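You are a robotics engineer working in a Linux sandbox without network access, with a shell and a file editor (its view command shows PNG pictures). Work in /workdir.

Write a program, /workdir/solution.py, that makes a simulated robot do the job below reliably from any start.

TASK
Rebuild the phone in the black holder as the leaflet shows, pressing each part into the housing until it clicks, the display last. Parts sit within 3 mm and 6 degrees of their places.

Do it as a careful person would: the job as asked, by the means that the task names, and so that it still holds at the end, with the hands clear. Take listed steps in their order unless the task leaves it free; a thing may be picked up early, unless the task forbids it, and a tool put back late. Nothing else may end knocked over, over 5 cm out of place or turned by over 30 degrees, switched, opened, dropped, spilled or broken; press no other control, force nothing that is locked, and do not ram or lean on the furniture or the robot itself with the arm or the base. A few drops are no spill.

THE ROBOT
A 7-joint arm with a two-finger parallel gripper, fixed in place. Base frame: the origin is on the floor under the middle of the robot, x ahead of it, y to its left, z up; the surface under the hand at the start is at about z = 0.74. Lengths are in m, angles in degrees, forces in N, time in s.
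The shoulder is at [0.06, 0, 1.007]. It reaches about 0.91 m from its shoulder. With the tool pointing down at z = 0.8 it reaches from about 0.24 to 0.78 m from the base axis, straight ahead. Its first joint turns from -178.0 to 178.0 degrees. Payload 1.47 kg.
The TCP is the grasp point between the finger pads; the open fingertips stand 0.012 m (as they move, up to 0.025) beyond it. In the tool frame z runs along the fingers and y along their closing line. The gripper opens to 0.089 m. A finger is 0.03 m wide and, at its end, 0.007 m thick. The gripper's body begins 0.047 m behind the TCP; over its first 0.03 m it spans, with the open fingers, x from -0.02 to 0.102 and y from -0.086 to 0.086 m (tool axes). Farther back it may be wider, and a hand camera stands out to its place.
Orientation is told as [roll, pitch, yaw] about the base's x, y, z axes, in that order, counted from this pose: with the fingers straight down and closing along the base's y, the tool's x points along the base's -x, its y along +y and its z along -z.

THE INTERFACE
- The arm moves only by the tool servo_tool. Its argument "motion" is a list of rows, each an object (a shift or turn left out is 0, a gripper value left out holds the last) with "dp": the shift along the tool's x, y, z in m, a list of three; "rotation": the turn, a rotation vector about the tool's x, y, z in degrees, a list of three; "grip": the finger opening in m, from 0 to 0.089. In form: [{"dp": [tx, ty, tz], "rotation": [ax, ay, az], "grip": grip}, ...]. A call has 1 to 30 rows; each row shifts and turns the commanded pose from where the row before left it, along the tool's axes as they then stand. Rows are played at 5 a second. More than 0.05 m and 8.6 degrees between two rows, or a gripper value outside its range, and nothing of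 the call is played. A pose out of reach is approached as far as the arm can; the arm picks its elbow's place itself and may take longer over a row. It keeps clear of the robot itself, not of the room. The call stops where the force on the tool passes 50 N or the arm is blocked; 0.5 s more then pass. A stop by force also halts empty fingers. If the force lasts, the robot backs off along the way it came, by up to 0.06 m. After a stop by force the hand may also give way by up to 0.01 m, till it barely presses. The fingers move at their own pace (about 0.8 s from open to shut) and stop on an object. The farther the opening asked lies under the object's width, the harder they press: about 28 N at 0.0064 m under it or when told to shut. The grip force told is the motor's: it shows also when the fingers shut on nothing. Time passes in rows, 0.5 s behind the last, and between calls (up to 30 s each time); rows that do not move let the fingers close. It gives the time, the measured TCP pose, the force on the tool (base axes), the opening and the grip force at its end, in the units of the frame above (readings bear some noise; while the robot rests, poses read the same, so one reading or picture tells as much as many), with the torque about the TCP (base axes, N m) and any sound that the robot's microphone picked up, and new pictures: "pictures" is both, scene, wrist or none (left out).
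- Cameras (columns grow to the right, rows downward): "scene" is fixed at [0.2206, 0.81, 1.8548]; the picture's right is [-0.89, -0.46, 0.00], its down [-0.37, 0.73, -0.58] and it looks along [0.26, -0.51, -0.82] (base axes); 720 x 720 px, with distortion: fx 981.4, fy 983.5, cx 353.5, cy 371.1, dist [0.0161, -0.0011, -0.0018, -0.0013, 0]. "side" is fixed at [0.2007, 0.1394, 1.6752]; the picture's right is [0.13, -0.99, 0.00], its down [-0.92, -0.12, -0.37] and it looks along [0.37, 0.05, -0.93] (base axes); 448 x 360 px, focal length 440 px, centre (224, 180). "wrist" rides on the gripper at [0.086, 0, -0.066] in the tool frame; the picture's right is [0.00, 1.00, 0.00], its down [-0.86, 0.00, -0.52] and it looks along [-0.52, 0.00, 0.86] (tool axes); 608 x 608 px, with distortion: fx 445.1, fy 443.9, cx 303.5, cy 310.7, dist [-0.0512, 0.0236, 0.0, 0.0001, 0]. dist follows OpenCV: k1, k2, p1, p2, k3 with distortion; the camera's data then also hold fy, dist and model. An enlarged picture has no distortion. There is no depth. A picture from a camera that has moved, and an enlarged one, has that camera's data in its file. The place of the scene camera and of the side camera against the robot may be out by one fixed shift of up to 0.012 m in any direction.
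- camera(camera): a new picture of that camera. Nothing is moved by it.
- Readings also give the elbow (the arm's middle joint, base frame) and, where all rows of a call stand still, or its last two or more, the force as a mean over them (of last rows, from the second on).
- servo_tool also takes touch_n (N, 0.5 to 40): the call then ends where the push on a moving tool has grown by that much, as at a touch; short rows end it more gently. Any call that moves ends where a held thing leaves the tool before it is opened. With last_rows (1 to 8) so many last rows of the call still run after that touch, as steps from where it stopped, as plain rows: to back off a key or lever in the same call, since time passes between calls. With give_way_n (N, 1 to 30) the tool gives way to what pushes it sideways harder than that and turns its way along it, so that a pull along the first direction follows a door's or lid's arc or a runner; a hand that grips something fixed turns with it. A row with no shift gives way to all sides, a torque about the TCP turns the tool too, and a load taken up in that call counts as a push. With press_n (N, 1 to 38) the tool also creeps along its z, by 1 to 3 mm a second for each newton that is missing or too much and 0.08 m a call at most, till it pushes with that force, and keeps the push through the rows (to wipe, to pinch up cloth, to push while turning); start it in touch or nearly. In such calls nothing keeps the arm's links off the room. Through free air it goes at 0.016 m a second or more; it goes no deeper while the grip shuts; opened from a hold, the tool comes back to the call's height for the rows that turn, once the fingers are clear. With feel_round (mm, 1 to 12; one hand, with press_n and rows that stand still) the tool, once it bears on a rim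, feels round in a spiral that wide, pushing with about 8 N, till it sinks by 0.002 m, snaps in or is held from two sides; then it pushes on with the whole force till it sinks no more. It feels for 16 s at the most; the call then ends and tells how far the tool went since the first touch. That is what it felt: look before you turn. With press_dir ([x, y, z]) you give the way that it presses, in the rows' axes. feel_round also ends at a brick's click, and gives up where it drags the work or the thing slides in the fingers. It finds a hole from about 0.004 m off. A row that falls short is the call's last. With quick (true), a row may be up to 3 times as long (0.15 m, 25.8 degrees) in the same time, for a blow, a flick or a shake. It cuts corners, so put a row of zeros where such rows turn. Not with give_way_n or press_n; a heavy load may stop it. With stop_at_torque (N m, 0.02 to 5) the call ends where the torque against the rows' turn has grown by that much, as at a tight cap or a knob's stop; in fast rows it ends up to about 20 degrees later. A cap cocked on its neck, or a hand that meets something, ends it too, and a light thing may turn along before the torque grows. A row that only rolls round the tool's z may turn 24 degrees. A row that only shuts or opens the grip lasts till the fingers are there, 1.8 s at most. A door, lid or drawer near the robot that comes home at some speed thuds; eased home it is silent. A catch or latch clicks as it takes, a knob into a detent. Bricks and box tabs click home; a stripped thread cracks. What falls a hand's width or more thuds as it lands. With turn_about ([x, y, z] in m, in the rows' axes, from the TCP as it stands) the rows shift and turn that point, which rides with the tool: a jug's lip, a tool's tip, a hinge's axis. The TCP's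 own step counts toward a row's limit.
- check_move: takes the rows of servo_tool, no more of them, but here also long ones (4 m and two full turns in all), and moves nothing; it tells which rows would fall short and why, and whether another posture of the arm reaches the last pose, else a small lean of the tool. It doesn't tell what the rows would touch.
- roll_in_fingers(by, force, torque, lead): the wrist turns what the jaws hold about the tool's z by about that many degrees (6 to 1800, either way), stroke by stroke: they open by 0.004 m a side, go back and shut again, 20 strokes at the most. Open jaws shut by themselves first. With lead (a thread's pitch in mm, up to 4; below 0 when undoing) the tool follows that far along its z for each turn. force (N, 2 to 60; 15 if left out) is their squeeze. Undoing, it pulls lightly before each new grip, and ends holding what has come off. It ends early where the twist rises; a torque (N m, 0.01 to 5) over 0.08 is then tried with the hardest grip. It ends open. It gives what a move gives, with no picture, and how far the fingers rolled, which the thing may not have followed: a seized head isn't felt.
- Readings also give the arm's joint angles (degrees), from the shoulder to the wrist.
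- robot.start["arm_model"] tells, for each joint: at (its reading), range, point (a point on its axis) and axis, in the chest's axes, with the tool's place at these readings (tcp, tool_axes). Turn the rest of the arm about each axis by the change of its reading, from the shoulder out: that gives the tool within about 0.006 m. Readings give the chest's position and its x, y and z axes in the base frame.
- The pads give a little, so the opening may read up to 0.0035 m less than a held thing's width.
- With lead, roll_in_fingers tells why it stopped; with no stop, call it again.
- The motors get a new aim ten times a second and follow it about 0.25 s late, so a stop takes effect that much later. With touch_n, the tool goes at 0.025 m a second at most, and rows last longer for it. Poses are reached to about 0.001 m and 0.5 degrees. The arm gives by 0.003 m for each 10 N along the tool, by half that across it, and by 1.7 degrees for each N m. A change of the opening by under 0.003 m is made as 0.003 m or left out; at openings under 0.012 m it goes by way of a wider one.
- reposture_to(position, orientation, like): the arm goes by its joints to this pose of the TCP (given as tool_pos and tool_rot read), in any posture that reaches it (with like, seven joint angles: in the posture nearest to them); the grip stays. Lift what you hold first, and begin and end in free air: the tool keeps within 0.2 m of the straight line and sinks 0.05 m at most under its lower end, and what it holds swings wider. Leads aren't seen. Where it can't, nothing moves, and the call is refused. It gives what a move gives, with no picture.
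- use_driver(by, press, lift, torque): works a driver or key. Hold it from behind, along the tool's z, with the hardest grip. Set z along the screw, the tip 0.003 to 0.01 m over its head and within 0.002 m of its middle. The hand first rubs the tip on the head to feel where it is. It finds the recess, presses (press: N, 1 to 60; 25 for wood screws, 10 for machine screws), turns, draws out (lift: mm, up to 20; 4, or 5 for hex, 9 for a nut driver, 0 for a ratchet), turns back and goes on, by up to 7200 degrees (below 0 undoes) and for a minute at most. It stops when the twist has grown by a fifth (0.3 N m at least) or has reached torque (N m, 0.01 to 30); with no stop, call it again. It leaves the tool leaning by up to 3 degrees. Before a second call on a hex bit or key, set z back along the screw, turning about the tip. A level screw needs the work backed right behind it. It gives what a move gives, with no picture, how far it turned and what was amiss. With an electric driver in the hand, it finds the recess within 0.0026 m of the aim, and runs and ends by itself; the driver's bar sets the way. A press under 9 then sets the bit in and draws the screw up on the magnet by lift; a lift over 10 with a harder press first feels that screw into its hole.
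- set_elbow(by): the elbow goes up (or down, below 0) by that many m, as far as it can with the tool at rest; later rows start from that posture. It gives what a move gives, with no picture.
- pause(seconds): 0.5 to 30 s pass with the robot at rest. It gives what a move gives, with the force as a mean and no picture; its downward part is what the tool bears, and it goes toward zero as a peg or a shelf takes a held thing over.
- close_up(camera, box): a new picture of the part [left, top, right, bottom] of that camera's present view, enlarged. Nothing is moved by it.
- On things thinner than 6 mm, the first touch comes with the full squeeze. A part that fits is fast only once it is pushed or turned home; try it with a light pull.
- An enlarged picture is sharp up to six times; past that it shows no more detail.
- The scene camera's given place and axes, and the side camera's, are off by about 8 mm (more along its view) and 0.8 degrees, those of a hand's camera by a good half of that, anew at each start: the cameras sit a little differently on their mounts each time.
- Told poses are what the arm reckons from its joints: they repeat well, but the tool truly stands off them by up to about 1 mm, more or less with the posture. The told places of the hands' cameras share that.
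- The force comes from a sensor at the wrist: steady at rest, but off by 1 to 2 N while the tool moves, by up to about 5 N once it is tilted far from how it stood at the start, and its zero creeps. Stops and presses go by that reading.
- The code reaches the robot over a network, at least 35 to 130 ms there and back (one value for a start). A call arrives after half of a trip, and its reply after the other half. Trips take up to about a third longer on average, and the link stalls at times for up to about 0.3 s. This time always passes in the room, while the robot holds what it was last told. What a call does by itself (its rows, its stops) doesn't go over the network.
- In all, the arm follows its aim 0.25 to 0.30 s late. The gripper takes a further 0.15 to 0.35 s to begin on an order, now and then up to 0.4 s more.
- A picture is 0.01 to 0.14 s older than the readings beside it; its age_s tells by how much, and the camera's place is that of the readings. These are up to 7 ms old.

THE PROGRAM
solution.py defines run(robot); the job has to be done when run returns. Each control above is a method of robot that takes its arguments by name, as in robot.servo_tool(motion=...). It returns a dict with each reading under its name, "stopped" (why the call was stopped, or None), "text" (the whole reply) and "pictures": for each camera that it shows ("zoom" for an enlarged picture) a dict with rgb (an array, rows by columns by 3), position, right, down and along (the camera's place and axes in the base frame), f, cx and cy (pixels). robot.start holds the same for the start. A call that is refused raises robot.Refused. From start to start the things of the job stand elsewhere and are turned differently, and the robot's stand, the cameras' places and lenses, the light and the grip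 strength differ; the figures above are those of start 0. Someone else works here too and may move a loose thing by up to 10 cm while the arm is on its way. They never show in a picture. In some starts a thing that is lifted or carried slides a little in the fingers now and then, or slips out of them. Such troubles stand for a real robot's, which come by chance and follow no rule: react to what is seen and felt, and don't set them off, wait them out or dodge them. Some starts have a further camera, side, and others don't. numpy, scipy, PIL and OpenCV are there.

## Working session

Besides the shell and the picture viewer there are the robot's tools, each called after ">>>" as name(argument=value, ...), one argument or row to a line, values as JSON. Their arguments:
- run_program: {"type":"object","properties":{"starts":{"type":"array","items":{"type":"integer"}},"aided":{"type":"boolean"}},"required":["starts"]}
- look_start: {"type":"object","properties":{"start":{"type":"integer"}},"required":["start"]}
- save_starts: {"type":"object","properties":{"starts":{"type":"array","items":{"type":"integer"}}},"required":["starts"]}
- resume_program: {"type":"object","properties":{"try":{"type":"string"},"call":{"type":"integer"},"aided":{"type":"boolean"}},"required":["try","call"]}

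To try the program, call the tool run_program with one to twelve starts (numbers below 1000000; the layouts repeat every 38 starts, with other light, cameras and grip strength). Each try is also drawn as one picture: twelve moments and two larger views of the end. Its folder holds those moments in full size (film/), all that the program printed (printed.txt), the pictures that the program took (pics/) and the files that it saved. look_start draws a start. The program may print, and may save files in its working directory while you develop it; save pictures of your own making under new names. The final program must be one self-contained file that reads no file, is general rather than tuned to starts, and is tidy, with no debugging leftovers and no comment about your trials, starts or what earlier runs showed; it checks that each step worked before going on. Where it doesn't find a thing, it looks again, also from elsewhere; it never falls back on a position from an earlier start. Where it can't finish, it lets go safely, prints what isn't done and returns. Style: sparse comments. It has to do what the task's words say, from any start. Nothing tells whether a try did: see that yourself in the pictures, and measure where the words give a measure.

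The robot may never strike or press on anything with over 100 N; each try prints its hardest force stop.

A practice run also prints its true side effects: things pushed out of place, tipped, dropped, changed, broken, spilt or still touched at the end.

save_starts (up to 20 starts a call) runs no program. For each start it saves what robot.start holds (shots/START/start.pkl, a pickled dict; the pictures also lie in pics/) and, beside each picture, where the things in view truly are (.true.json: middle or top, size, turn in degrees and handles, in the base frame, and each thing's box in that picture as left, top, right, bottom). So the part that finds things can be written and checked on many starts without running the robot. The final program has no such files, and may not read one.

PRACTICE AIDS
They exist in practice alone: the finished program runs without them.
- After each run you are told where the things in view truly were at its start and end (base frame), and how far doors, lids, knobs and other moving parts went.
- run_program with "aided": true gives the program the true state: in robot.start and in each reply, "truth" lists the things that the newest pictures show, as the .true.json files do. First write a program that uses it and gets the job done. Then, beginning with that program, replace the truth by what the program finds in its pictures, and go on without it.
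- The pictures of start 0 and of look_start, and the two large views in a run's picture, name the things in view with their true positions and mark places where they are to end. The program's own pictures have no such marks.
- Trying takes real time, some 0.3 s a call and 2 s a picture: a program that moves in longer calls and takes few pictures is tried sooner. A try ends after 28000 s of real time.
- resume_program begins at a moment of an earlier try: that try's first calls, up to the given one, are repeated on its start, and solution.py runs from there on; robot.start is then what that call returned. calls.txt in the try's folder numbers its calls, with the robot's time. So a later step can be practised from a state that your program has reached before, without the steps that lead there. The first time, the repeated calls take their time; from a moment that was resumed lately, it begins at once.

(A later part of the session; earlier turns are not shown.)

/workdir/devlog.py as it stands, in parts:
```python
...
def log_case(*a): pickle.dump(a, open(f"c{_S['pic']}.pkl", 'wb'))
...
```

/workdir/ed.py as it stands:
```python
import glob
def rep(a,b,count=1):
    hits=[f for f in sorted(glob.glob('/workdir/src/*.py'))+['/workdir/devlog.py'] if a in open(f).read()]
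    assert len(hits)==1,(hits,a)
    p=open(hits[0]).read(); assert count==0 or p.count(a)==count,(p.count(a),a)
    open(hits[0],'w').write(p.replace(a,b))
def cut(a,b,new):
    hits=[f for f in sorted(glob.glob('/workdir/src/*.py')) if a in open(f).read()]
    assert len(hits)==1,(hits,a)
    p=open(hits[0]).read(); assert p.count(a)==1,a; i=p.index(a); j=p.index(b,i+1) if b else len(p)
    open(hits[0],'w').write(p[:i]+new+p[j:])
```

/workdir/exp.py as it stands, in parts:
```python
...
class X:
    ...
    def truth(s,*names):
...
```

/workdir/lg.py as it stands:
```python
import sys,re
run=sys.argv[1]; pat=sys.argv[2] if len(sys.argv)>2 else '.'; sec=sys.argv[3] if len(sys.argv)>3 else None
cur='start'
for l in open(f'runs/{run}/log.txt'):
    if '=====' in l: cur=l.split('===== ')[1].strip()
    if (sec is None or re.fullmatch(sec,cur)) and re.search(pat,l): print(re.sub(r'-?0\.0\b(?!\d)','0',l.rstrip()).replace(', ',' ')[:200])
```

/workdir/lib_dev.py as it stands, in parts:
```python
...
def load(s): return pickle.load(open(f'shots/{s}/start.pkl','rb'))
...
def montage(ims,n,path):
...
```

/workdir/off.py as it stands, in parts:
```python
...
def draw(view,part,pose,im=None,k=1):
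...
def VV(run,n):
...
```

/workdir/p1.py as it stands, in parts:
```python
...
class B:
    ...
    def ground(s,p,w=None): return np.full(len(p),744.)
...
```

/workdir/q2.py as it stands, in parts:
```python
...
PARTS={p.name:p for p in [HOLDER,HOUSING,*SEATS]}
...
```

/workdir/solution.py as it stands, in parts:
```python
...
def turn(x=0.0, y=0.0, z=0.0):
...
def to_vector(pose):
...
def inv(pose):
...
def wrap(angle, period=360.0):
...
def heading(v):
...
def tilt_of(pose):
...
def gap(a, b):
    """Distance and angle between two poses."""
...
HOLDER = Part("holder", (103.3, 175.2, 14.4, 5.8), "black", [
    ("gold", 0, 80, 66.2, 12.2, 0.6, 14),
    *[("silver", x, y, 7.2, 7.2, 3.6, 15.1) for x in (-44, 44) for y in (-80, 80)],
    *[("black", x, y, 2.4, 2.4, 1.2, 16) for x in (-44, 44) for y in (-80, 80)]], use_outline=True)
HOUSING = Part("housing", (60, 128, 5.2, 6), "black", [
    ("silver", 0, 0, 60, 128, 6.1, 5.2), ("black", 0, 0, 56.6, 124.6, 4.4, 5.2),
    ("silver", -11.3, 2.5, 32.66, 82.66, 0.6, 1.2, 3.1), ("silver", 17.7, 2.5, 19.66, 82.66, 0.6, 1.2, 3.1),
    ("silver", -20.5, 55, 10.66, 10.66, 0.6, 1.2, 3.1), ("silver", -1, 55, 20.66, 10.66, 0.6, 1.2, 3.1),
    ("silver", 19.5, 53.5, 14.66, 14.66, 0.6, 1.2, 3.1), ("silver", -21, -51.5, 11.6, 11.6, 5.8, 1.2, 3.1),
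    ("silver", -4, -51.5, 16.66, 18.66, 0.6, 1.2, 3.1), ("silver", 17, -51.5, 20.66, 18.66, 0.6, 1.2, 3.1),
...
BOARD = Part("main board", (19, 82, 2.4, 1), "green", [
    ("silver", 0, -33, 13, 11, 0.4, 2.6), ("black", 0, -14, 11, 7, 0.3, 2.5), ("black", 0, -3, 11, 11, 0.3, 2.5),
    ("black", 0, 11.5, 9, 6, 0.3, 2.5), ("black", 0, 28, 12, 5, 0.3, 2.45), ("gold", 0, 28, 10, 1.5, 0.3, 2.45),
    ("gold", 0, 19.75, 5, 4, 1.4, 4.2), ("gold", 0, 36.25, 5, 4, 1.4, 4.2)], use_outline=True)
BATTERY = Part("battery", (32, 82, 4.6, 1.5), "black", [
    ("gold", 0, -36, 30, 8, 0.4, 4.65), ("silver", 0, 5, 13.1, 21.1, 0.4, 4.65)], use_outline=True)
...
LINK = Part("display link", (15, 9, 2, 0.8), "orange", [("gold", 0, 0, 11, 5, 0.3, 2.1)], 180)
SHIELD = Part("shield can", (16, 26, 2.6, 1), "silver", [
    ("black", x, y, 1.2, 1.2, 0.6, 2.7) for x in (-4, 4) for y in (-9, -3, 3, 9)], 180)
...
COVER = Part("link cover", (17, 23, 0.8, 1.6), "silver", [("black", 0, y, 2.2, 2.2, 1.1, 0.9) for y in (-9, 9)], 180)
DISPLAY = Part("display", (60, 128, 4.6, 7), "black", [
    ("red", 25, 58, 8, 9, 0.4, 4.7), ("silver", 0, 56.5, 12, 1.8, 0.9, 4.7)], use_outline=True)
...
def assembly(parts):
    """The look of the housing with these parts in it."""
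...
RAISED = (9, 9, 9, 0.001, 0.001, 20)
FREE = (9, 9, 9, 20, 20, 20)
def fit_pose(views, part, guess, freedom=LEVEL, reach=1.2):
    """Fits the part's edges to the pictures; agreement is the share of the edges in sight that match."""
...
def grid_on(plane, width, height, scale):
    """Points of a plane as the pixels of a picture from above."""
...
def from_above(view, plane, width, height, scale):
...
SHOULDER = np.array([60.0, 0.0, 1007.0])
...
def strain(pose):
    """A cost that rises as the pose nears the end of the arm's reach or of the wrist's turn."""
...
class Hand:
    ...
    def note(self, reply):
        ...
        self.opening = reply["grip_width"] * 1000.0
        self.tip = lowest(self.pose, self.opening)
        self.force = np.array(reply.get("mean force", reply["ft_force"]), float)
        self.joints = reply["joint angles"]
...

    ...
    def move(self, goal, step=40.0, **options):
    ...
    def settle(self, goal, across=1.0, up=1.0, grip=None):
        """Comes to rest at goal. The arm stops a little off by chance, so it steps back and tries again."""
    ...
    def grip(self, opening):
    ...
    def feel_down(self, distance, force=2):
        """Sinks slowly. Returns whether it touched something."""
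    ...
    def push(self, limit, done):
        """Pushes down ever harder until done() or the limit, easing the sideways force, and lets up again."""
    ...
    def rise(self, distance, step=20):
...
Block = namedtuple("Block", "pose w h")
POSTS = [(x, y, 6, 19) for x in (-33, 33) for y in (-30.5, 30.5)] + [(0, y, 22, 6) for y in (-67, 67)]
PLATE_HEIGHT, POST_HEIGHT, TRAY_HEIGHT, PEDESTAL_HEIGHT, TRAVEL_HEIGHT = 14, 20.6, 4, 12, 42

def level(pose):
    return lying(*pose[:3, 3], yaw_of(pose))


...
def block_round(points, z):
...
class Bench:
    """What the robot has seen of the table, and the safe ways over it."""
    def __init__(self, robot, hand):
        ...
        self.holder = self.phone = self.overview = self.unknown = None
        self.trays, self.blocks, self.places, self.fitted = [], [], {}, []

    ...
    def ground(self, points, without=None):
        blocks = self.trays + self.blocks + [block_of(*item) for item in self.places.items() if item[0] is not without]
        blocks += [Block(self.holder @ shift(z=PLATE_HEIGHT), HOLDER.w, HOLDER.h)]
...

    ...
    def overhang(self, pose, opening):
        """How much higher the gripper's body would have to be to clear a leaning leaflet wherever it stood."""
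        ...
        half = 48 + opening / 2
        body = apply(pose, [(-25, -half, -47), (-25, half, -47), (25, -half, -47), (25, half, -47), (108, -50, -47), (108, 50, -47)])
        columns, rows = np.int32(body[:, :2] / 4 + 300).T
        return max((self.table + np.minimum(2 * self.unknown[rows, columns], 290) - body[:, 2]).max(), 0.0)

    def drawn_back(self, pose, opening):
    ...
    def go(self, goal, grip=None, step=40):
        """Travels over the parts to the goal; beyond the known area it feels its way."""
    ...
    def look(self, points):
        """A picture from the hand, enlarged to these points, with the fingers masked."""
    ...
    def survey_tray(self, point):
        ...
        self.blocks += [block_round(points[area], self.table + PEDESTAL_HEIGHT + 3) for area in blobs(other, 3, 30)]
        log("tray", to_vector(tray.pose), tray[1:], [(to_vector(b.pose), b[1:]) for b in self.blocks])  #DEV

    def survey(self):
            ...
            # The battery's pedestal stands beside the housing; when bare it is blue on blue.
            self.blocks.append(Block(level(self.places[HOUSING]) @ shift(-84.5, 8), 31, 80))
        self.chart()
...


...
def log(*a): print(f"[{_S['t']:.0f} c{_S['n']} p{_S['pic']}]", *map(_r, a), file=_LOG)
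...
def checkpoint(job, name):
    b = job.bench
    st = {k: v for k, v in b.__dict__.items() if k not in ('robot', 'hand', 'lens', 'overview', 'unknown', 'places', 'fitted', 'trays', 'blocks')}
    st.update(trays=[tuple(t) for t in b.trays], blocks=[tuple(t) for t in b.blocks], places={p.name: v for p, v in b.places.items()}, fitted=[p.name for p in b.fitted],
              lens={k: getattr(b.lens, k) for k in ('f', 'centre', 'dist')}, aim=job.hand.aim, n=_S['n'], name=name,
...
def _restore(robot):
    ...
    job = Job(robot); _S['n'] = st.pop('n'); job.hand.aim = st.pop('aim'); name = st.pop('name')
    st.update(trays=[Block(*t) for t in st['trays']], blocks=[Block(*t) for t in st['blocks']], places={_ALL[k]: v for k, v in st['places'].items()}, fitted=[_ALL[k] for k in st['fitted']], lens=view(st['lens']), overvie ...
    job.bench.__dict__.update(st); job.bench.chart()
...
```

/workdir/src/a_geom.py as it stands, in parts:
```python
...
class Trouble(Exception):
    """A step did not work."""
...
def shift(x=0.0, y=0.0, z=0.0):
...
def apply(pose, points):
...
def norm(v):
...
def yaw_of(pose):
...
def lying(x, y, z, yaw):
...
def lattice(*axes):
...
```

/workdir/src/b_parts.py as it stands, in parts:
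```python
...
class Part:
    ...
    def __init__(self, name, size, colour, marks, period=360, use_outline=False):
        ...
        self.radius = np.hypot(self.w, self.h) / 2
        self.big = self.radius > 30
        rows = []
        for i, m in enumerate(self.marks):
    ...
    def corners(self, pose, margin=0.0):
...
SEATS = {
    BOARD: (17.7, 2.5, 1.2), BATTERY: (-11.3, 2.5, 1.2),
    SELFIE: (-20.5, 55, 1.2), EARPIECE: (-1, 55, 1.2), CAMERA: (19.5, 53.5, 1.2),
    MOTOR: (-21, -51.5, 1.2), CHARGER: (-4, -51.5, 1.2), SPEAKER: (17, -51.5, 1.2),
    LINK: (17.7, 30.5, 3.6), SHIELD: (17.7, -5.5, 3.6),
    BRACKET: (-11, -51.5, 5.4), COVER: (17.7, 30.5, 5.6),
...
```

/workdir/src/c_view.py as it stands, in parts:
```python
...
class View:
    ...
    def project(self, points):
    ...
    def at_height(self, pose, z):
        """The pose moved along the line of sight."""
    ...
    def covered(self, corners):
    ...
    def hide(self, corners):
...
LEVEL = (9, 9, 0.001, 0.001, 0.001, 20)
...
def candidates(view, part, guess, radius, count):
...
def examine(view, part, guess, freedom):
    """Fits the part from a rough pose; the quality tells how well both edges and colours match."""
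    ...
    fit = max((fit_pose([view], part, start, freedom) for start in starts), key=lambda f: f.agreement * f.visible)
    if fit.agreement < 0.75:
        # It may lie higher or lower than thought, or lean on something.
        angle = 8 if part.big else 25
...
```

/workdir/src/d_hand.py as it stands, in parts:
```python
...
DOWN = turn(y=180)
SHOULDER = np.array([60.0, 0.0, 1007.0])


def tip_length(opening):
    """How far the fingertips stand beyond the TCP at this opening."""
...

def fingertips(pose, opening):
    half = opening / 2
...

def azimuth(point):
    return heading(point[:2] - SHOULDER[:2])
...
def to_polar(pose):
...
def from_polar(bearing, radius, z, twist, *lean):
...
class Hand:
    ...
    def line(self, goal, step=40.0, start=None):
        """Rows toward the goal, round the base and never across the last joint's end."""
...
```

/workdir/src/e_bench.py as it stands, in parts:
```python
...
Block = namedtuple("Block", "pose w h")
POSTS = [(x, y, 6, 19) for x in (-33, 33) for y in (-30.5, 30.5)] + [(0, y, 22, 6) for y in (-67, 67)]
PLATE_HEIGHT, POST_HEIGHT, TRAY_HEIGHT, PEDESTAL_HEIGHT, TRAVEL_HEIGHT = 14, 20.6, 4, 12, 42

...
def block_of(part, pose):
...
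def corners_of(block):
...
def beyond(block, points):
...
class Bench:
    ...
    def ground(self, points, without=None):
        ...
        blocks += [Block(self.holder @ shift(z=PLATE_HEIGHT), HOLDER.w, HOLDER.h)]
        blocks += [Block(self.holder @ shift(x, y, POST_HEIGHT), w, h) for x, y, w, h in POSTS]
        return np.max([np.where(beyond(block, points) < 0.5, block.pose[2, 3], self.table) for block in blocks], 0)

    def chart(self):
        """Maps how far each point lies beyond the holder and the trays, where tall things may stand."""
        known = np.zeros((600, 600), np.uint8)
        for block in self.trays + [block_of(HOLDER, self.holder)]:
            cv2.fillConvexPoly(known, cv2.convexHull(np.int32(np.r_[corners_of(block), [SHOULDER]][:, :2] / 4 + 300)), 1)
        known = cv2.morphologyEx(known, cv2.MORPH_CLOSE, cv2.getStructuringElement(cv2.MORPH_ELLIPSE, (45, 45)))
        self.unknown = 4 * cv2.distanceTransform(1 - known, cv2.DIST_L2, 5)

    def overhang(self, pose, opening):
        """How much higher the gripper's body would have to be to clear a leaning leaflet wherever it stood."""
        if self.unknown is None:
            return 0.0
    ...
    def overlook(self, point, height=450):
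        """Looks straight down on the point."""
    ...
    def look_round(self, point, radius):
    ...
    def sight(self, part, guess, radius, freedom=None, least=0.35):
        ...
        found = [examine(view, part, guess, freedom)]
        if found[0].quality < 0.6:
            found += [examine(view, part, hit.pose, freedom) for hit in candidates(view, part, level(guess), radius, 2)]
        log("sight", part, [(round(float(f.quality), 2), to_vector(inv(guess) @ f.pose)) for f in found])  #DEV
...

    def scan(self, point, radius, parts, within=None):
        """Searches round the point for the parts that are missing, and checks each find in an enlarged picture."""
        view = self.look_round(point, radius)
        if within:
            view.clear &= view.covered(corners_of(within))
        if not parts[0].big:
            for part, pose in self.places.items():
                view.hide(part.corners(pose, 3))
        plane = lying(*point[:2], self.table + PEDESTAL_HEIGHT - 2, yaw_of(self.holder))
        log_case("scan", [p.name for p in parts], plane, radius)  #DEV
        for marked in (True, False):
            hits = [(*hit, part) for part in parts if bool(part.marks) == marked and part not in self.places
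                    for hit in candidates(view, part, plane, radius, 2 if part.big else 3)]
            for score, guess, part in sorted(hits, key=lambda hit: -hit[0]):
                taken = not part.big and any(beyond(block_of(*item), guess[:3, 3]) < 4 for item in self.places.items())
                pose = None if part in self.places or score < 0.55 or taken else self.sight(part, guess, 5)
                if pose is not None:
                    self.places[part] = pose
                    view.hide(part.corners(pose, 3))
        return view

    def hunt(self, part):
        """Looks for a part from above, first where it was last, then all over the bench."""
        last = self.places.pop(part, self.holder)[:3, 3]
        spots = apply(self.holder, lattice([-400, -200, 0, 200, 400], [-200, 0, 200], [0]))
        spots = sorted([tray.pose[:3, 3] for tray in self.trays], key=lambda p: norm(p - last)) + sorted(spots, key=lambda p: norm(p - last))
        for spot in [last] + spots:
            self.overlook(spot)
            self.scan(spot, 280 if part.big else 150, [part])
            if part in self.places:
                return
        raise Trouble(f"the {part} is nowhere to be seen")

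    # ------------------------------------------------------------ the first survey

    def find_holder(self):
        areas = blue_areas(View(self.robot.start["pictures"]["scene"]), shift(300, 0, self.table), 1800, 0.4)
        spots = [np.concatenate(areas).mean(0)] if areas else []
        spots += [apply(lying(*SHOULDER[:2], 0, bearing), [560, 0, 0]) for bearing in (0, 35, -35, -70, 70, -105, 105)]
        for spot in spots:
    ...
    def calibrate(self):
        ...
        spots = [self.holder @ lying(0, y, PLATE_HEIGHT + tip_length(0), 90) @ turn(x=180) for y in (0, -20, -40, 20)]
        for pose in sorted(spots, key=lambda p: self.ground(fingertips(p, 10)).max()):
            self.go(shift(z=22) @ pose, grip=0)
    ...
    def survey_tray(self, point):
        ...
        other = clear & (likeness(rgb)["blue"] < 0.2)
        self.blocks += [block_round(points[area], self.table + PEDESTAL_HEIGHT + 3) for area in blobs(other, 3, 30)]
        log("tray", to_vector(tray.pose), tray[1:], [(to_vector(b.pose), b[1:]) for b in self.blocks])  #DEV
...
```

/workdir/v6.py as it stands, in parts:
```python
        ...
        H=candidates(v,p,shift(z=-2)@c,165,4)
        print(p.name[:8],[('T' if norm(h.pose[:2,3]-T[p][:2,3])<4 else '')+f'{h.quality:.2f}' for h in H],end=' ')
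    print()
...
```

View /workdir/m.png

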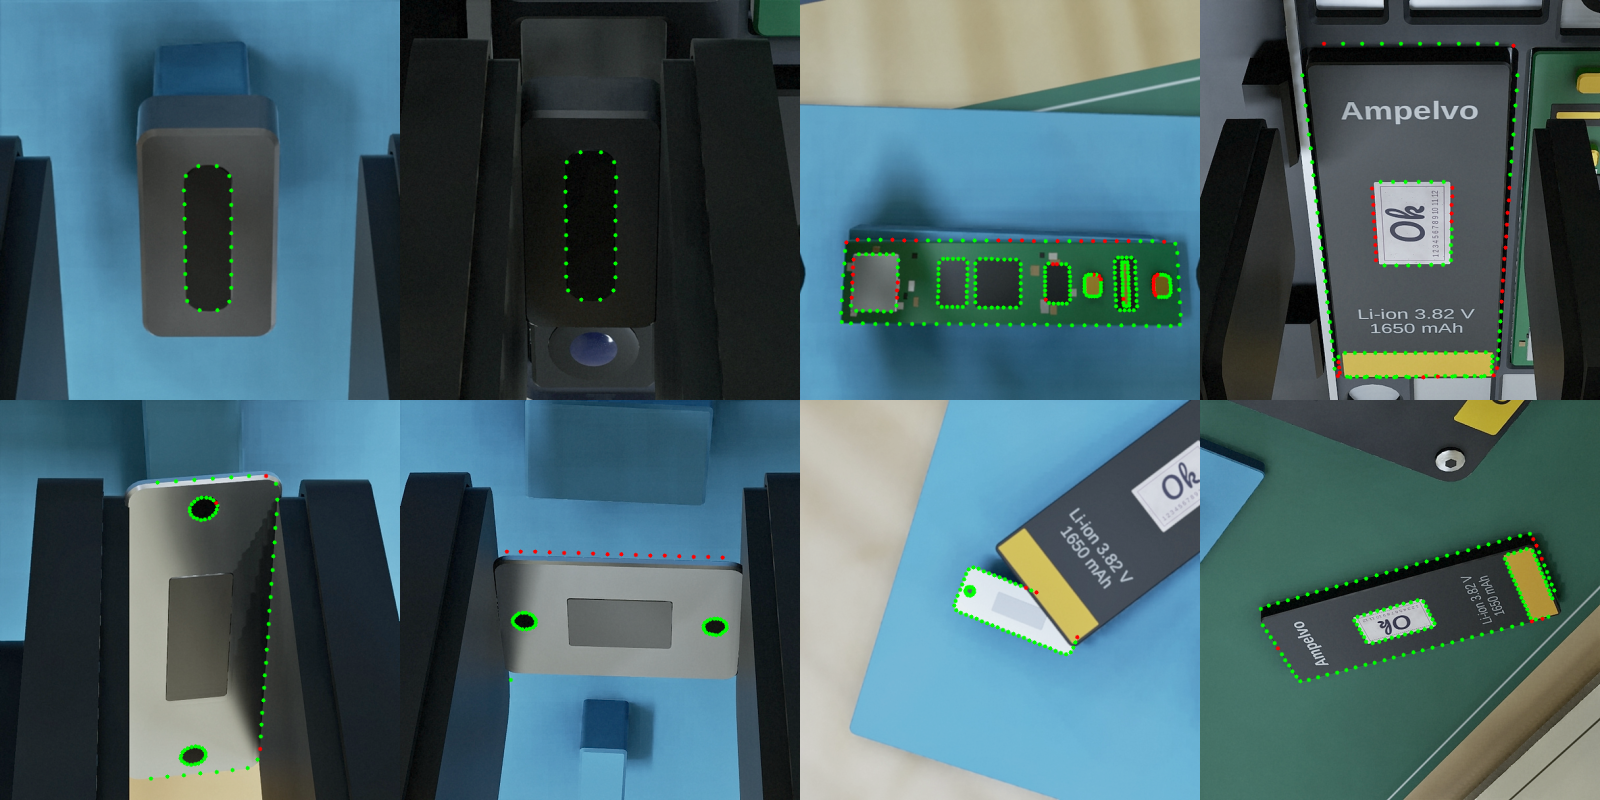

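```bash
cd /workdir && cat > e1.py <<'EOF'
from ed import *
rep('''    if fit.agreement < 0.75:
''','''    if fit.agreement < 0.75 and (freedom != LEVEL or part.thin):
''')
rep('''        self.big = self.radius > 30
''','''        self.big, self.thin = self.radius > 30, self.thick < 3
''')
rep('''        if found[0].quality < 0.6:
''','''        if found[0].quality < 0.7 and radius > 4:
''')
# ---- hand
cut('''def fingertips(pose, opening):''','''def azimuth(point):''','''def fingertips(pose, opening, wider=0.0):
    """Points on the ends and lower edges of the fingers, from this opening to a wider one."""
    ys = np.arange(opening / 2 + 1, (opening + wider) / 2 + 8.5, 1.2)
    profile = [(x, 0) for x in np.linspace(-FINGER, FINGER, 21)] + [(x, -z) for x in (-FINGER, FINGER) for z in range(2, 18, 2)]
    return apply(pose, [(x, y, tip_length(opening) + z) for x, z in profile for y in np.r_[ys, -ys]])


def lowest(pose, opening):
    half = opening / 2 + 8
    return apply(pose, lattice([-FINGER, FINGER], [-half, half], [tip_length(opening)]))[:, 2].min()


''')
rep('''    return apply(pose, [(x, y, tip_length(opening) + z) for x, z in profile for y in np.r_[ys, -ys]])''',
'''    return apply(pose @ shift(z=tip_length(opening)), np.r_[ends, edges])''')
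rep('''    profile = [(x, 0) for x in np.linspace(-FINGER, FINGER, 21)] + [(x, -z) for x in (-FINGER, FINGER) for z in range(2, 18, 2)]
''','''    ends = lattice(np.linspace(-FINGER, FINGER, 21), [*ys, *-ys], [0])
    edges = lattice([-FINGER, FINGER], [*ys, *-ys], range(-16, 0, 2))
''')
rep('''SHOULDER = np.array([60.0, 0.0, 1007.0])
''','''SHOULDER = np.array([60.0, 0.0, 1007.0])
FINGER = 14.5  # half a fingertip's width
''')
# ---- bench
rep('''        blocks += [Block(self.holder @ shift(x, y, POST_HEIGHT), w, h) for x, y, w, h in POSTS]
        return np.max([np.where(beyond(block, points) < 0.5, block.pose[2, 3], self.table) for block in blocks], 0)
''','''        blocks += [Block(self.holder @ shift(x, y, POST_HEIGHT), w, h) for x, y, w, h in POSTS]
        blocks += [block_of(part, self.seat(part)) for part in self.fitted]
        return np.max([np.where(beyond(block, points) < 0.5, block.pose[2, 3], self.table) for block in blocks], 0)

    def relief(self, pose, without):
        """A quick way to tell how far points near this pose would sink into the ground."""
        corner = pose[:3, 3] - 80
        heights = self.ground(corner + lattice(range(161), range(161), [0]), without).reshape(161, 161)
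        return lambda points: (heights[tuple(np.clip(np.rint(points - corner).astype(int), 0, 160).T[:2])] - points[:, 2]).max()

    def seat(self, part):
        phone = self.holder @ shift(z=PLATE_HEIGHT) if self.phone is None else self.phone
        return phone @ shift(*SEATS.get(part, ()))
''')
rep('''self.ground(fingertips(p, 10)).max()''','''self.ground(fingertips(p, 0, 10)).max()''')
cut('''    def scan(self, point, radius, parts, within=None):''','''    # ------------------------------------------------------------ the first survey''','''    def scan(self, point, radius, parts, within=None):
        """Searches round the point for the parts that are missing, and checks each find in an enlarged picture."""
        view = self.look_round(point, radius)
        if within:
            view.clear &= view.covered(corners_of(within))
            for part, pose in self.places.items():
                view.hide(part.corners(pose, 3))
        plane = lying(*point[:2], self.table + PEDESTAL_HEIGHT - 2, yaw_of(self.holder))
        log_case("scan", [p.name for p in parts], plane, radius)  #DEV
        for marked in (True, False):
            hits = [(*hit, part) for part in parts if bool(part.marks) == marked and part not in self.places
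                    for hit in candidates(view, part, plane, radius, 2 if part.big else 4)]
            for score, guess, part in sorted(hits, key=lambda hit: -hit[0]):
                if part not in self.places and (score > 0.55 or len(parts) == 1):
                    pose = self.sight(part, guess, 5, least=0.6)
                    if pose is not None:
                        self.places[part] = pose
                        view.hide(part.corners(pose, 3))
        return view

    def hunt(self, part):
        """Looks for a part from above, first where it was last, then all over the bench."""
        last = [self.places.pop(part)[:3, 3]] if part in self.places else []
        around = apply(self.holder, lattice([-400, -200, 0, 200, 400], [-200, 0, 200], [0]))

        def nearest_first(spots):
            return sorted(spots, key=lambda spot: norm(spot - (last or [self.holder[:3, 3]])[0]))

        for spot in last + nearest_first([tray.pose[:3, 3] for tray in self.trays]) + nearest_first(around):
            self.overlook(spot)
            self.scan(spot, 280 if part.big else 150, [part])
            if part in self.places:
                # What stood here unrecognised is this part; bare pedestals are lower.
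                self.blocks = [block for block in self.blocks if block.pose[2, 3] != self.table + LOADED_HEIGHT
                               or beyond(block, self.places[part][:3, 3]) > 0]
                return
        raise Trouble(f"the {part} is nowhere to be seen")

''')
rep('''self.table + PEDESTAL_HEIGHT + 3) for area''','''self.table + LOADED_HEIGHT) for area''')
rep('''PLATE_HEIGHT, POST_HEIGHT, TRAY_HEIGHT, PEDESTAL_HEIGHT, TRAVEL_HEIGHT = 14, 20.6, 4, 12, 42''',
'''PLATE_HEIGHT, POST_HEIGHT, TRAY_HEIGHT, PEDESTAL_HEIGHT, LOADED_HEIGHT, TRAVEL_HEIGHT = 14, 20.6, 4, 12, 15, 42''')
EOF
python e1.py; grep -h "tray" runs/023_start{20,26,30,22,35}/log.txt | cut -c1-260; python - <<'EOF'
import glob,re
# deepest dip and highest part tops
from off import *
for s in range(38):
    t=truth(s)['flat battery']
    if t['foot_top_z'][1]>0.758: print(s,t['tilt'],t['foot_top_z'],end='; ')
EOF
```

```text
[41 c36 p18] tray [622.96, 402.64, 744.82, 0.0, 0.0, 0.82] [250.81, 240.76] []
[51 c47 p27] tray [609.61, -20.06, 744.82, 0.0, 0.0, 23.55] [251.31, 221.57] []
[42 c36 p18] tray [406.41, -447.14, 744.88, 0.0, 0.0, 20.47] [243.0, 251.47] []
[52 c47 p27] tray [22.99, -471.92, 744.88, 0.0, 0.0, 76.96] [250.99, 223.52] []
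[44 c35 p17] tray [645.69, 371.38, 744.2, 0.0, 0.0, 75.96] [240.11, 251.02] [[[564.32, 414.92, 755.2, 0.0, 0.0, 75.96], [7.0, 7.0]], [[566.26, 424.74, 755.2, 0.0, 0.0, 75.96], [5.0, 6.0]]]
[56 c46 p26] tray [602.74, -76.47, 744.2, 0.0, 0.0, 73.07] [220.73, 249.98] [[[564.32, 414.92, 755.2, 0.0, 0.0, 75.96], [7.0, 7.0]], [[566.26, 424.74, 755.2, 0.0, 0.0, 75.96], [5.0, 6.0]]]
[44 c36 p18] tray [624.9, 273.92, 744.92, 0.0, 0.0, 3.27] [250.73, 242.79] []
[56 c48 p28] tray [657.57, -103.0, 744.92, 0.0, 0.0, 84.56] [222.72, 253.06] [[[707.65, -44.6, 755.92, 0.0, 0.0, 82.51], [58.11, 125.42]]]
[44 c36 p18] tray [602.59, 364.59, 744.94, 0.0, 0.0, 90.0] [238.33, 248.33] []
[56 c47 p27] tray [590.8, 8.48, 744.94, 0.0, 0.0, 88.73] [220.72, 249.42] []
1 10 [0.744, 0.76]; 2 11 [0.74, 0.761]; 6 12 [0.74, 0.761]; 7 0 [0.754, 0.759]; 9 14 [0.74, 0.763]; 14 20 [0.742, 0.77]; 17 24 [0.744, 0.761]; 25 0 [0.754, 0.759]; 27 0 [0.755, 0.759]; 28 20 [0.741, 0.76]; 29 0 [0.754, 0.759]; 30 8 [0.744, 0.76]; 33 14 [0.743, 0.763]; 36 13 [0.743, 0.76]; 
```

```bash
cd /workdir && grep -o "g 1[3-6]\.[0-9] [0-9.]*" runs/024_start35/moves.txt | uniq | tr '\n' ';' | cut -c1-600; cat > src/f_job.py <<'EOF'


# ---------------------------------------------------------------- grasps

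# facing: where the hand camera points, in the part's frame; offset: along that way; pitch: the lean about the
# closing line; roll: the share of the part's sideways tilt that the hand follows; slack: the spare opening.
Style = namedtuple("Style", "facing offset pitch roll slack")
Grasp = namedtuple("Grasp", "style tool width opening slant")

DEPTH = 4.3  # how far the fingertips pass a part's top
PROUD = 1.3  # how far a part stands out before it clicks
# These are pressed with the fingertips along the phone, the others across it, clear of the holder's posts.
LENGTHWISE = (HOUSING, BOARD, BATTERY, SHIELD, DISPLAY)


def grasp_at(part, pose, style):
    width = part.w if style.facing % 180 else part.h
    frame = pose @ turn(z=style.facing)
    ahead, side = frame[:3, 0], frame[:3, 1]
    slope = np.degrees(np.arcsin(side[2]))
    axes = turn(z=heading(side) - 90) @ turn(x=180 + style.roll * slope) @ turn(y=style.pitch)
    slant = np.arcsin(axes[:3, 2] @ ahead)
    # A slanted pad bears near its lower corner only.
    lead = np.sign(slant) * min(FINGER, 1 / max(np.tan(abs(slant)), 0.01)) - 1.5 * np.sin(slant)
    corner = apply(inv(axes) @ frame, lattice([style.offset - lead], [-width / 2, width / 2], [part.thick - DEPTH]))
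    sides = apply(inv(axes) @ frame, lattice([style.offset], [-width / 2, width / 2], [0, part.thick]))[:, 1]
    width = np.ptp(sides)
    tool = axes @ shift(corner[:, 0].mean() + FINGER * np.sign(slant), sides.mean(), corner[:, 2].max() - tip_length(width))
    return Grasp(style, tool, width, min(width + style.slack, 88.8), slant)


def bite(grasp, short):
    """How much of the pads meets the part if the fingers stop this much short; slanted pads reach lower."""
    return DEPTH - max(short, 0) - 1.9 * np.cos(grasp.slant) ** 2


def seating(bench, part, hold, width, sink):
    """The cost and the turn of the easiest way to lay a part that is held so into its place."""
    options = []
    for yaw in range(0, 360, part.period or 90):
        tool = bench.seat(part) @ turn(z=yaw) @ hold
        along = abs(tool[:3, 1] @ bench.holder[:3, 0]) > 0.7
        cost = strain(tool) + 3 * bench.overhang(tool, width + 25) + 2 * max(sink(fingertips(tool, width, 4)), 0)
        options.append((cost + 3 * (along != (part in LENGTHWISE)), yaw))
    return min(options)


def parking_cost(part):
    return 80 if part.thin else 30


def plan_grasp(bench, part, failed, direct):
    """The best way to take the part; direct asks for one that lets it go straight into the phone."""
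    pose, options = bench.places[part], []
    for facing in (0, 90, 180, 270):
        length, width = (part.h, part.w) if facing % 180 else (part.w, part.h)
        offsets = np.linspace(-27, 27, 7) if length > 70 else [0]
        rolls = (1, 0.5, 0) if tilt_of(pose) > 4 else [1]
        for style in itertools.product([facing] * (width < 84), offsets, range(-42, 61, 6), rolls, (10, 5)):
            style = Style(*style)
            cost = 0.15 * abs(style.offset) + 0.3 * abs(style.pitch) + 6 * (1 - style.roll) + 3 * (style.slack < 10) + 4 * (width > 70)
            cost += sum(40 / (1 + abs(style.offset - f.offset) / 10 + abs(style.pitch - f.pitch) / 30) for f in failed if f.facing == facing)
            options.append((cost, style))
    sink, sink_at_seat = bench.relief(pose, part), bench.relief(bench.seat(part), part)
    best = np.inf, None
    for cost, style in sorted(options):
        if cost >= best[0]:
            break
        grasp = grasp_at(part, pose, style)
        body = apply(grasp.tool, lattice([-20, 108], [-60, 60], [-47]))[:, 2].min()
        cost += strain(grasp.tool) + 0.15 * bench.overhang(grasp.tool, grasp.opening) + 5 * max(bench.table + 26 - body, 0)
        if cost < best[0]:
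            short = max(sink(fingertips(grasp.tool, grasp.width, grasp.opening - grasp.width)), 0)
            cost += 6 * short + 25 * max(1.5 - bite(grasp, short), 0)
            if direct and cost < best[0]:
                straight = seating(bench, part, inv(pose) @ shift(z=short) @ grasp.tool, grasp.width, sink_at_seat)[0]
                cost += min(straight if style.roll == 1 else np.inf, parking_cost(part))
            best = min(best, (cost, style))
    log("plan", part, best, to_vector(pose))  #DEV
    return grasp_at(part, pose, best[1])


# ---------------------------------------------------------------- the job

class Job:
    def __init__(self, robot):
        self.robot = robot
        self.hand = Hand(robot)
        self.bench = Bench(robot, self.hand)
        self.held = self.width = self.hold = None
        self.failed, self.clicks, self.misplaced = [], 0, False

    # ------------------------------------------------------------ taking and carrying

    def held_pose(self):
        return self.hand.pose @ inv(self.hold)

    def mark_let_go(self):
        part, pose = self.held, level(self.held_pose())
        self.bench.places[part] = lying(*pose[:2, 3], self.bench.floor(part, pose), yaw_of(pose))
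        self.held, self.misplaced = None, False

    def check_hold(self):
        part = self.held
        if self.hand.opening < self.width - 2.5 or self.hand.squeeze < 1:
            self.mark_let_go()
            raise Trouble(f"the {part} slipped out")

    def carry(self, goal):
        try:
            self.bench.go(goal, step=25)
        finally:
            self.check_hold()

    def release(self, slack):
        self.mark_let_go()
        self.hand.grip(self.width + slack)
        self.hand.rise(12, 6)

    def find_height(self, part, pose, style):
        """Corrects the height of a part that lies flat: by touch if it is small and free, else by what it lies on."""
        hand, bench = self.hand, self.bench
        floor = bench.floor(part, pose)
        if not part.big:
            tool = grasp_at(part, pose, style).tool
            tool = shift(z=max(pose[2, 3], floor) + part.thick - lowest(tool, 0)) @ tool
            tips = fingertips(tool, 0, 2)
            if (bench.ground(tips, part) - floor <= tips[:, 2] - tips[:, 2].min() + part.thick / 2).all():
                hand.settle(shift(z=8) @ tool, 2, 2, grip=0)
                touched = hand.feel_down(16)
                floor = hand.tip - part.thick
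                log("touch", floor - pose[2, 3])  #DEV
                hand.rise(6)
                if not touched:
                    raise Trouble(f"the {part} was not felt")
                return bench.lens.at_height(level(pose), floor)
        return bench.lens.at_height(level(pose), floor) if -6 < pose[2, 3] - floor < 3 else pose

    def approach(self, part, direct):
        """Stands over the part, wherever it lies by now, and returns the grasp to use."""
        hand, bench = self.hand, self.bench
        for attempt in range(3):
            if attempt or part not in bench.places:
                bench.hunt(part)
            grasp = plan_grasp(bench, part, self.failed, direct)
            self.failed.append(grasp.style)
            bench.go(shift(z=29) @ grasp.tool, grip=grasp.opening + 20)
            self.failed.pop()
            pose = bench.sight(part, bench.places[part], 15, least=0.5)
            if pose is not None:
                bench.places[part] = self.find_height(part, pose, grasp.style) if tilt_of(pose) < (1.5 if part.big else 5) else pose
                grasp = plan_grasp(bench, part, self.failed, direct)
                self.failed.append(grasp.style)
                if gap(hand.aim, grasp.tool)[1] > 8 or norm(hand.aim[:2, 3] - grasp.tool[:2, 3]) > 10:
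                    bench.go(shift(z=25) @ grasp.tool, grip=grasp.opening)
                return grasp
        raise Trouble(f"the {part} is not where it was seen")

    def pick(self, part, direct=True):
        """Lifts the part. Returns whether it sits squarely in the fingers."""
        hand, bench = self.hand, self.bench
        grasp = self.approach(part, direct)
        pose = bench.places[part]
        flat = not part.big and tilt_of(pose) < 5
        hand.settle(shift(*10.5 * pose[:3, 2]) @ grasp.tool, grip=grasp.opening)
        hand.grip(grasp.opening)
        seen = bench.sight(part, pose, 4, LEVEL if flat else FREE)
        if seen is None or gap(seen, pose)[0] > 7:
            raise Trouble(f"the {part} is no longer where it was")
        pose = bench.places[part] = seen
        grasp = grasp_at(part, pose, grasp.style)
        hand.settle(shift(*7.5 * pose[:3, 2]) @ grasp.tool, 0.7, 2)
        if hand.move(grasp.tool, 1, touch_n=2.5):
            hand.settle(grasp.tool, 0.6, 0.6)
        purchase = bite(grasp, hand.pose[2, 3] - grasp.tool[2, 3])
        log("depth", DEPTH - hand.pose[2, 3] + grasp.tool[2, 3], purchase, hand.force)  #DEV
        if purchase < -0.5:
            raise Trouble(f"something is in the fingers' way at the {part}")
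        hand.grip(grasp.width - 3)
        if part.big and purchase > 1.5:
            hand.grip(grasp.width - 6.2)
        self.held, self.width, self.hold = part, grasp.width, inv(pose) @ hand.pose
        hand.rise(22, 8)
        if part is not BATTERY and tilt_of(pose) < 5 and pose[2, 3] > bench.floor(part, pose) + 4:
            bench.pedestals.append(Block(level(pose), part.w - 3, part.h - 3))
        self.check_hold()
        self.failed.pop()
        del bench.places[part]
        self.look_in_hand()
        return flat or part.big and grasp.style.roll == 1

    def look_in_hand(self):
        part, guess = self.held, self.held_pose()
        pose = self.bench.sight(part, guess, *((8, FREE, 0.55) if part.big else (4, LEVEL, 0.33)))
        if pose is not None:
            if not part.big and gap(guess, pose)[1] < 15:
                pose[:3, :3] = guess[:3, :3]
            self.hold = inv(pose) @ self.hand.pose

    def park(self):
        """Lays the held part on a clear patch of the table, turned as in the phone."""
        hand, bench, part = self.hand, self.bench, self.held
        # The fingers are to be level, even if the part is not square in them.
        closing = self.hold[:3, 1]
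        hold = turn(*np.degrees(np.cross(closing, closing * [1, 1, 0]))) @ self.hold
        options = []
        for spot in apply(bench.holder, lattice(range(-160, 161, 20), range(-260, -79, 20), [0])):
            rgb, clear, points = from_above(bench.overview, shift(*spot), 140, 140, 0.3)
            near = norm(points - spot) < max(part.radius + 5, 55)
            cost = rgb[near].std(0).mean() + 30 * (1 - clear[near].mean()) + 20 * (bench.ground(points[near]).max() - bench.table)
            cost += 0.1 * norm(spot - bench.holder[:3, 3]) + 0.1 * max(420 - norm(spot[:2] - SHOULDER[:2]), 0)
            options.append((cost, tuple(spot)))
        spot = min(options)[1]
        goals = {yaw: lying(*spot, yaw_of(bench.holder) + yaw) @ hold for yaw in range(-180, 180, 15)}
        goal = goals[min(goals, key=lambda yaw: strain(goals[yaw]) + (yaw / 60) ** 2)]
        self.carry(shift(z=30) @ goal)
        touched = hand.feel_down(36, 3)
        self.check_hold()
        if not touched:
            raise Trouble(f"there was nothing to lay the {part} on")
        self.release(8)

    # ------------------------------------------------------------ fitting

    def watch_phone(self):
        """Finds the phone anew, or the holder while that is empty."""
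        bench = self.bench
        model, guess = (HOLDER, bench.holder) if bench.phone is None else (assembly(bench.fitted), bench.phone)
        view = bench.look(model.corners(guess, 5))
        view.hide(self.held.corners(self.held_pose(), 1))
        fit = max((fit_pose([view], model, guess, RAISED, reach) for reach in (1.2, 3)), key=lambda f: f.agreement)
        log("phone", to_vector(inv(guess) @ fit.pose), fit.agreement, fit.visible)  #DEV
        if fit.agreement > 0.5 and bench.phone is None:
            bench.holder = fit.pose
        elif fit.agreement > 0.5:
            bench.phone = fit.pose

    def lay_in(self):
        hand, bench, part = self.hand, self.bench, self.held
        posts = bench.holder[2, 3] + POST_HEIGHT
        hover = max(8.5 if part is HOUSING else 6, posts + 2 - lowest(bench.seat(part) @ self.hold, self.width))
        self.carry(shift(z=hover + 2) @ bench.seat(part) @ self.hold)
        if part is not DISPLAY:
            self.watch_phone()
        for attempt in range(6):
            self.look_in_hand()
            off = to_vector(inv(bench.seat(part)) @ self.held_pose())
            log("over", off)  #DEV
            if attempt and norm(off[:2]) + np.radians(abs(off[5])) * part.radius < 0.55:
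                break
            hand.settle(shift(z=hover) @ bench.seat(part) @ self.hold, 0.35)
            self.check_hold()
        hand.feel_down(hover + 3)
        self.check_hold()
        log("put", to_vector(inv(bench.seat(part)) @ self.held_pose()))  #DEV
        self.release(4)

    def lies_right(self, part):
        """Looks whether a part that was let go over its place lies in it. One that can't be made out is left to the touch."""
        bench = self.bench
        seat = bench.seat(part) @ shift(z=0 if part is HOUSING else PROUD)
        pose = bench.sight(part, seat, 8, FREE if part.big else LEVEL, 0.5 if part.marks else 0.8)
        if pose is None:
            return not part.big
        bench.places[part] = pose
        off = inv(seat) @ bench.lens.at_height(pose, seat[2, 3])
        askew = abs(wrap(yaw_of(off), part.period)) if part.period else 0
        return norm(off[:2, 3]) < 2.5 and max(askew, tilt_of(off)) < (2 if part is HOUSING else 4 if part.big else 12)

    def press(self, part):
        """Presses on the part's place with shut fingers. Returns whether the part has clicked."""
        hand, bench = self.hand, self.bench
        facing = 90 if part in LENGTHWISE else 180 * (abs(yaw_of(inv(bench.phone) @ hand.pose)) > 90)
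        tool = bench.seat(part) @ lying(-3.7 if part in (LINK, COVER) else 0, 0, part.thick + tip_length(0), facing) @ turn(x=180)
        if gap(hand.aim, tool)[1] > 10:
            bench.go(shift(z=20) @ tool, grip=0)
        hand.settle(shift(z=9) @ tool, grip=0)
        hand.grip(0)
        if hand.feel_down(12) and hand.pose[2, 3] < tool[2, 3] + PROUD + 2:
            log("felt", hand.pose[2, 3] - tool[2, 3])  #DEV
            hand.push(42 if part is DISPLAY else 27, lambda: hand.clicks > self.clicks)
        hand.settle(shift(z=18) @ tool, 2, 2)
        return hand.clicks > self.clicks

    def install(self, part):
        """One attempt at a part. Returns whether it is in."""
        bench = self.bench
        if self.misplaced or part not in bench.places or gap(bench.places[part], bench.seat(part))[0] > 8:
            square = self.pick(part)
            cost, yaw = seating(bench, part, self.hold, self.width, bench.relief(bench.seat(part), part))
            if not square or cost > parking_cost(part):
                self.park()
                return False
            self.hold = turn(z=yaw) @ self.hold
            self.lay_in()
        self.misplaced = not (self.lies_right(part) and (part is HOUSING or self.press(part)))
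        if self.misplaced:
            log("TROUBLE misplaced")  #DEV
            print(f"Trying again: the {part} did not go in.")
            return False
        pose = bench.places.pop(part)
        if part is HOUSING:
            bench.phone = level(pose)
        else:
            bench.fitted.append(part)
        return True

    def clear_battery(self):
        """Takes the battery aside if it lies on or next to the holder or another part."""
        bench = self.bench
        if BATTERY not in bench.places:
            bench.hunt(BATTERY)
        others = [block_of(HOLDER, bench.holder), *bench.unnamed]
        others += [block_of(part, pose) for part, pose in bench.places.items() if part is not BATTERY]
        points = grid_on(bench.places[BATTERY], BATTERY.w, BATTERY.h, 0.25)
        if len(bench.places) <= len(SEATS) or min(beyond(block, points).min() for block in others) < 22:
            self.pick(BATTERY, direct=False)
            self.park()
        return True

    # ------------------------------------------------------------ the whole

    def let_go(self):
        if self.held:
            self.hand.feel_down(80, 3)
            self.release(6)
        self.hand.rise(15)
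        self.hand.grip(self.hand.opening + 15)

    def persist(self, step, *args):
        self.failed, self.clicks, self.misplaced = [], self.hand.clicks, False
        for _ in range(10):
            try:
                if step(*args):
                    return
            except (Trouble, self.robot.Refused) as trouble:
                print(f"Trying again: {trouble}.")
                log("TROUBLE", trouble)  #DEV
                if "nowhere" in str(trouble): raise  #DEV
                self.let_go()
        raise Trouble("a step kept failing")

    def rebuild(self):
        self.bench.survey()
        checkpoint(self, "survey")  #DEV
        self.persist(self.clear_battery)
        for part in [HOUSING, *SEATS]:
            checkpoint(self, part.name)  #DEV
            self.persist(self.install, part)

    def withdraw(self):
        self.let_go()
        self.hand.move(shift(z=100) @ self.bench.drawn_back(self.hand.aim, self.hand.opening), touch_n=8)


def run(robot):
    job = Job(robot)
    for step in (job.rebuild, job.withdraw):
        try:
            step()
        except (Trouble, robot.Refused) as trouble:
            print(f"Stopped: {trouble}.")
    left = [HOUSING] * (job.bench.phone is None) + [part for part in SEATS if part not in job.bench.fitted]
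    print(f"Not fitted: {', '.join(map(str, left))}." if left else "The phone is rebuilt.")
EOF
cat > e1.py <<'EOF'
from ed import *
rep('''        self.tip = lowest(self.pose, self.opening)
''','''        self.squeeze = reply["finger_force"]
        self.tip = lowest(self.pose, self.opening)
''')
rep('''self.trays, self.blocks, self.places, self.fitted = [], [], {}, []''','''self.trays, self.pedestals, self.unnamed, self.places, self.fitted = [], [], [], {}, []''')
cut('''        blocks = self.trays + self.blocks + [block_of''','''        return np.max([np.where(beyond''','''        blocks = self.trays + self.pedestals + self.unnamed
        blocks += [block_of(part, pose) for part, pose in self.places.items() if part is not without]
        blocks += [block_of(part, self.seat(part)) for part in self.fitted]
        for pose, shape in ((self.holder, HOLDER_SHAPE), (self.phone, HOUSING_SHAPE)):
            blocks += [Block(pose @ shift(x, y, z), w, h) for x, y, z, w, h in shape if pose is not None]
''')
rep('''    def relief(self, pose, without):''','''    def floor(self, part, pose):
        """The height of what is known to be under the middle of a part."""
        return self.ground(apply(pose, lattice([-2, 2], [-2, 2], [0])), part).max()

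    def relief(self, pose, without):''')
cut('''POSTS = [''','''def level(pose)''','''PLATE_HEIGHT, POST_HEIGHT, TRAY_HEIGHT, PEDESTAL_HEIGHT, TRAVEL_HEIGHT = 14, 20.6, 4, 12, 42
HOLDER_SHAPE = [(0, 0, PLATE_HEIGHT, HOLDER.w, HOLDER.h), *[(0, y, POST_HEIGHT, 22, 6) for y in (-67, 67)],
                *[(x, y, POST_HEIGHT, 6, 19) for x in (-33, 33) for y in (-30.5, 30.5)]]
HOUSING_SHAPE = [(0, 0, 3.1, 60, 128), *[(x, 0, 5.2, 1.7, 128) for x in (-29.15, 29.15)],
                 *[(0, y, 5.2, 60, 1.7) for y in (-63.15, 63.15)]]


''')
cut('''                # What stood here unrecognised''','''                return
''','''                self.unnamed = [block for block in self.unnamed if beyond(block, self.places[part][:3, 3]) > part.radius]
''')
rep('''self.blocks += [block_round(points[area], self.table + LOADED_HEIGHT)''','''self.unnamed += [block_round(points[area], self.table + PEDESTAL_HEIGHT + 3)''')
rep('''for b in self.blocks])''','''for b in self.unnamed])''')
rep('''self.blocks.append(Block(level(self.places[HOUSING])''','''self.pedestals.append(Block(level(self.places[HOUSING])''')
rep('''        body = apply(pose, [(-25, -half, -47), (-25, half, -47), (25, -half, -47), (25, half, -47), (108, -50, -47), (108, 50, -47)])
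''','''        body = apply(pose, [*lattice([-25, 25], [-half, half], [-47]), (108, -50, -47), (108, 50, -47), (-50, 0, -250)])
''')
rep("""'trays', 'blocks')}""","""'trays', 'pedestals', 'unnamed')}""")
rep("""blocks=[tuple(t) for t in b.blocks]""","""blocks=[tuple(t) for t in b.pedestals], unnamed=[tuple(t) for t in b.unnamed]""")
rep("""blocks=[Block(*t) for t in st['blocks']]""","""pedestals=[Block(*t) for t in st['blocks']], unnamed=[Block(*t) for t in st.get('unnamed', [])]""")
EOF
python e1.py && python build.py && python -m pyflakes solution.py 2>&1 | head -5; python lg.py 023_start22 display start | cut -c1-150
```

```text
g 13.6 0.0;g 13.6 0.1;g 14.8 5.3;g 14.8 5.2;g 14.8 4.9;g 14.8 3.8;g 14.8 4.5;g 14.8 5.3;g 14.8 5.2;g 14.8 5.3;g 14.8 4.9;g 14.8 5.5;g 14.8 4.9;g 16.0 7.3;g 16.0 6.9;g 16.0 7.7;g 16.0 7.6;g 16.0 7.1;g 16.0 7.2;g 16.0 6.1;g 16.0 5.8;g 16.0 5.4;g 16.0 5.0;g 16.0 5.1;g 16.0 5.4;g 16.0 5.8;g 16.0 5.9;g 16.0 5.5;g 16.0 5.1;g 16.0 6.3;g 16.0 5.7;g 16.0 5.8;g 16.0 5.5;g 15.6 0.0;g 13.6 0.1;g 15.6 0.0;g 14.8 1.1;g 14.5 0.0;g 16.0 0.1;g 15.6 0.0;g 16.0 1.5;g 16.0 1.0;g 16.0 2.3;g 16.3 3.1;g 16.3 2.9;g 16.8 3.8;g 16.8 3.4;g 16.8 3.3;
python3.13: No module named pyflakes
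[44 c29 p11] sight display [[0.08 [-0.4 -1.74 3.06 -0.69 0.45 -0.1]] [0.08 [-0.4 -1.74 3.06 -0.69 0.45 -0.1]]]
[44 c30 p12] sight display [[0.2 [2.99 -3.28 1.79 0.57 1.21 0.67]] [0.2 [3.31 -3.37 -1.75 4.72 2.4 1.09]]]
[44 c36 p18] sight display link [[1.0 [-0.49 -0.01 -0.31 0 0 -2.07]]]
[56 c40 p20] sight display [[0.24 [0.87 0.05 -0.77 -0.27 2.38 2.25]] [0.24 [0.85 0.07 -0.56 -0.06 2.62 2.3]]]
[56 c41 p21] sight display [[0.09 [-0.58 1.07 4.64 -3.9 3.9 0.63]] [0.09 [-0.71 0.78 3.97 -4.17 3.84 0.68]]]
[56 c48 p28] places {housing: [671.87 203.61 753.61 -0.98 -0.53 -84.75] battery: [584.07 333.65 747.68 8.2 -0.74 95.8] main board: [667.96 358.48 753.
```

```bash
cd /workdir && cat > q5.py <<'EOF'
# q5.py RUN n ... : redo sight on saved cases and draw
from q2 import *
import off
ims=[]
for a in sys.argv[1:]:
    if '_' in a: run=a; continue
    v=VV(run,a)
    try: c=pickle.load(open(f'runs/{run}/c{a}.pkl','rb'))
    except Exception: c=['none']
    im=(255*(v.rgb/255)**.75).astype(np.uint8)
    if c[0]=='sight':
        _,nm,guess,radius,freedom=c; p=PARTS[nm]; found=[examine(v,p,guess,freedom)]
        if found[0].quality<.7 and radius>4: found+=[examine(v,p,h.pose,freedom) for h in candidates(v,p,level(guess),radius,2)]
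        s=max(found,key=lambda f:f.quality); print(run,a,nm,round(s.quality,2),to_vector(inv(guess)@s.pose)); im=draw(v,p,s.pose)
    elif c[0]=='scan':
        for nm in c[1]:
            for h in candidates(v,PARTS[nm],c[2],c[3],4):
                u=tuple(v.project(h.pose[:3,3]).astype(int)); cv2.circle(im,u,16,(255,0,255),1); cv2.putText(im,f'{h.quality:.2f}',(u[0]+16,u[1]),0,.7,(255,0,255),2)
    cv2.putText(im,run[4:]+' '+a,(5,25),0,.9,(255,0,0),2); ims.append(im)
k=500 if len(ims)<=2 else 380 if len(ims)<=8 else 300
montage([cv2.resize(i,(k,k),interpolation=cv2.INTER_AREA) for i in ims],min(len(ims),4 if len(ims)<=8 else 6),'m.png')
EOF
python q5.py 023_start22 19 20; cat > inject.py <<'EOF'

# development only: drops each part once on its way to the phone
_rng = np.random.default_rng(); _done = set(); _lay, _persist = Job.lay_in, Job.persist
def _lay_in(self):
    h, b, part = self.hand, self.bench, self.held
    if part not in _done:
        _done.add(part); up = lambda p: shift(z=b.table + TRAVEL_HEIGHT - lowest(p, 20)) @ p
        h.move(up(h.aim)); way = h.line(up(b.seat(part) @ self.hold), 25); f = _rng.uniform(0.05, 1.05)
        a, c = to_polar(h.aim), to_polar(way[-1]); h.move(from_polar(*a + (c - a) * min(f, 1)), 25)
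        h.grip(self.width + 8); h.move(from_polar(*a + (c - a) * min(f + _rng.uniform(0, .3), 1)), 25); h.grip(self.width - 5)
        log('INJECT', f); self.check_hold()
    _lay(self)
def _pers(self, step, *args):
    try: _persist(self, step, *args)
    except Trouble as t:
        log('FAILED', t); _print('FAILED', args); self.let_go()
        if args[0] is HOUSING: raise
Job.lay_in, Job.persist = _lay_in, _pers
_print = print
def print(*a, **k):
    if k or 'CRASH' in str(a): _print(*a, **k)
EOF
python build.py
```

```text
023_start22 20 display 0.24 [ 0.86  0.05 -0.7  -0.22  2.35  2.26]
```

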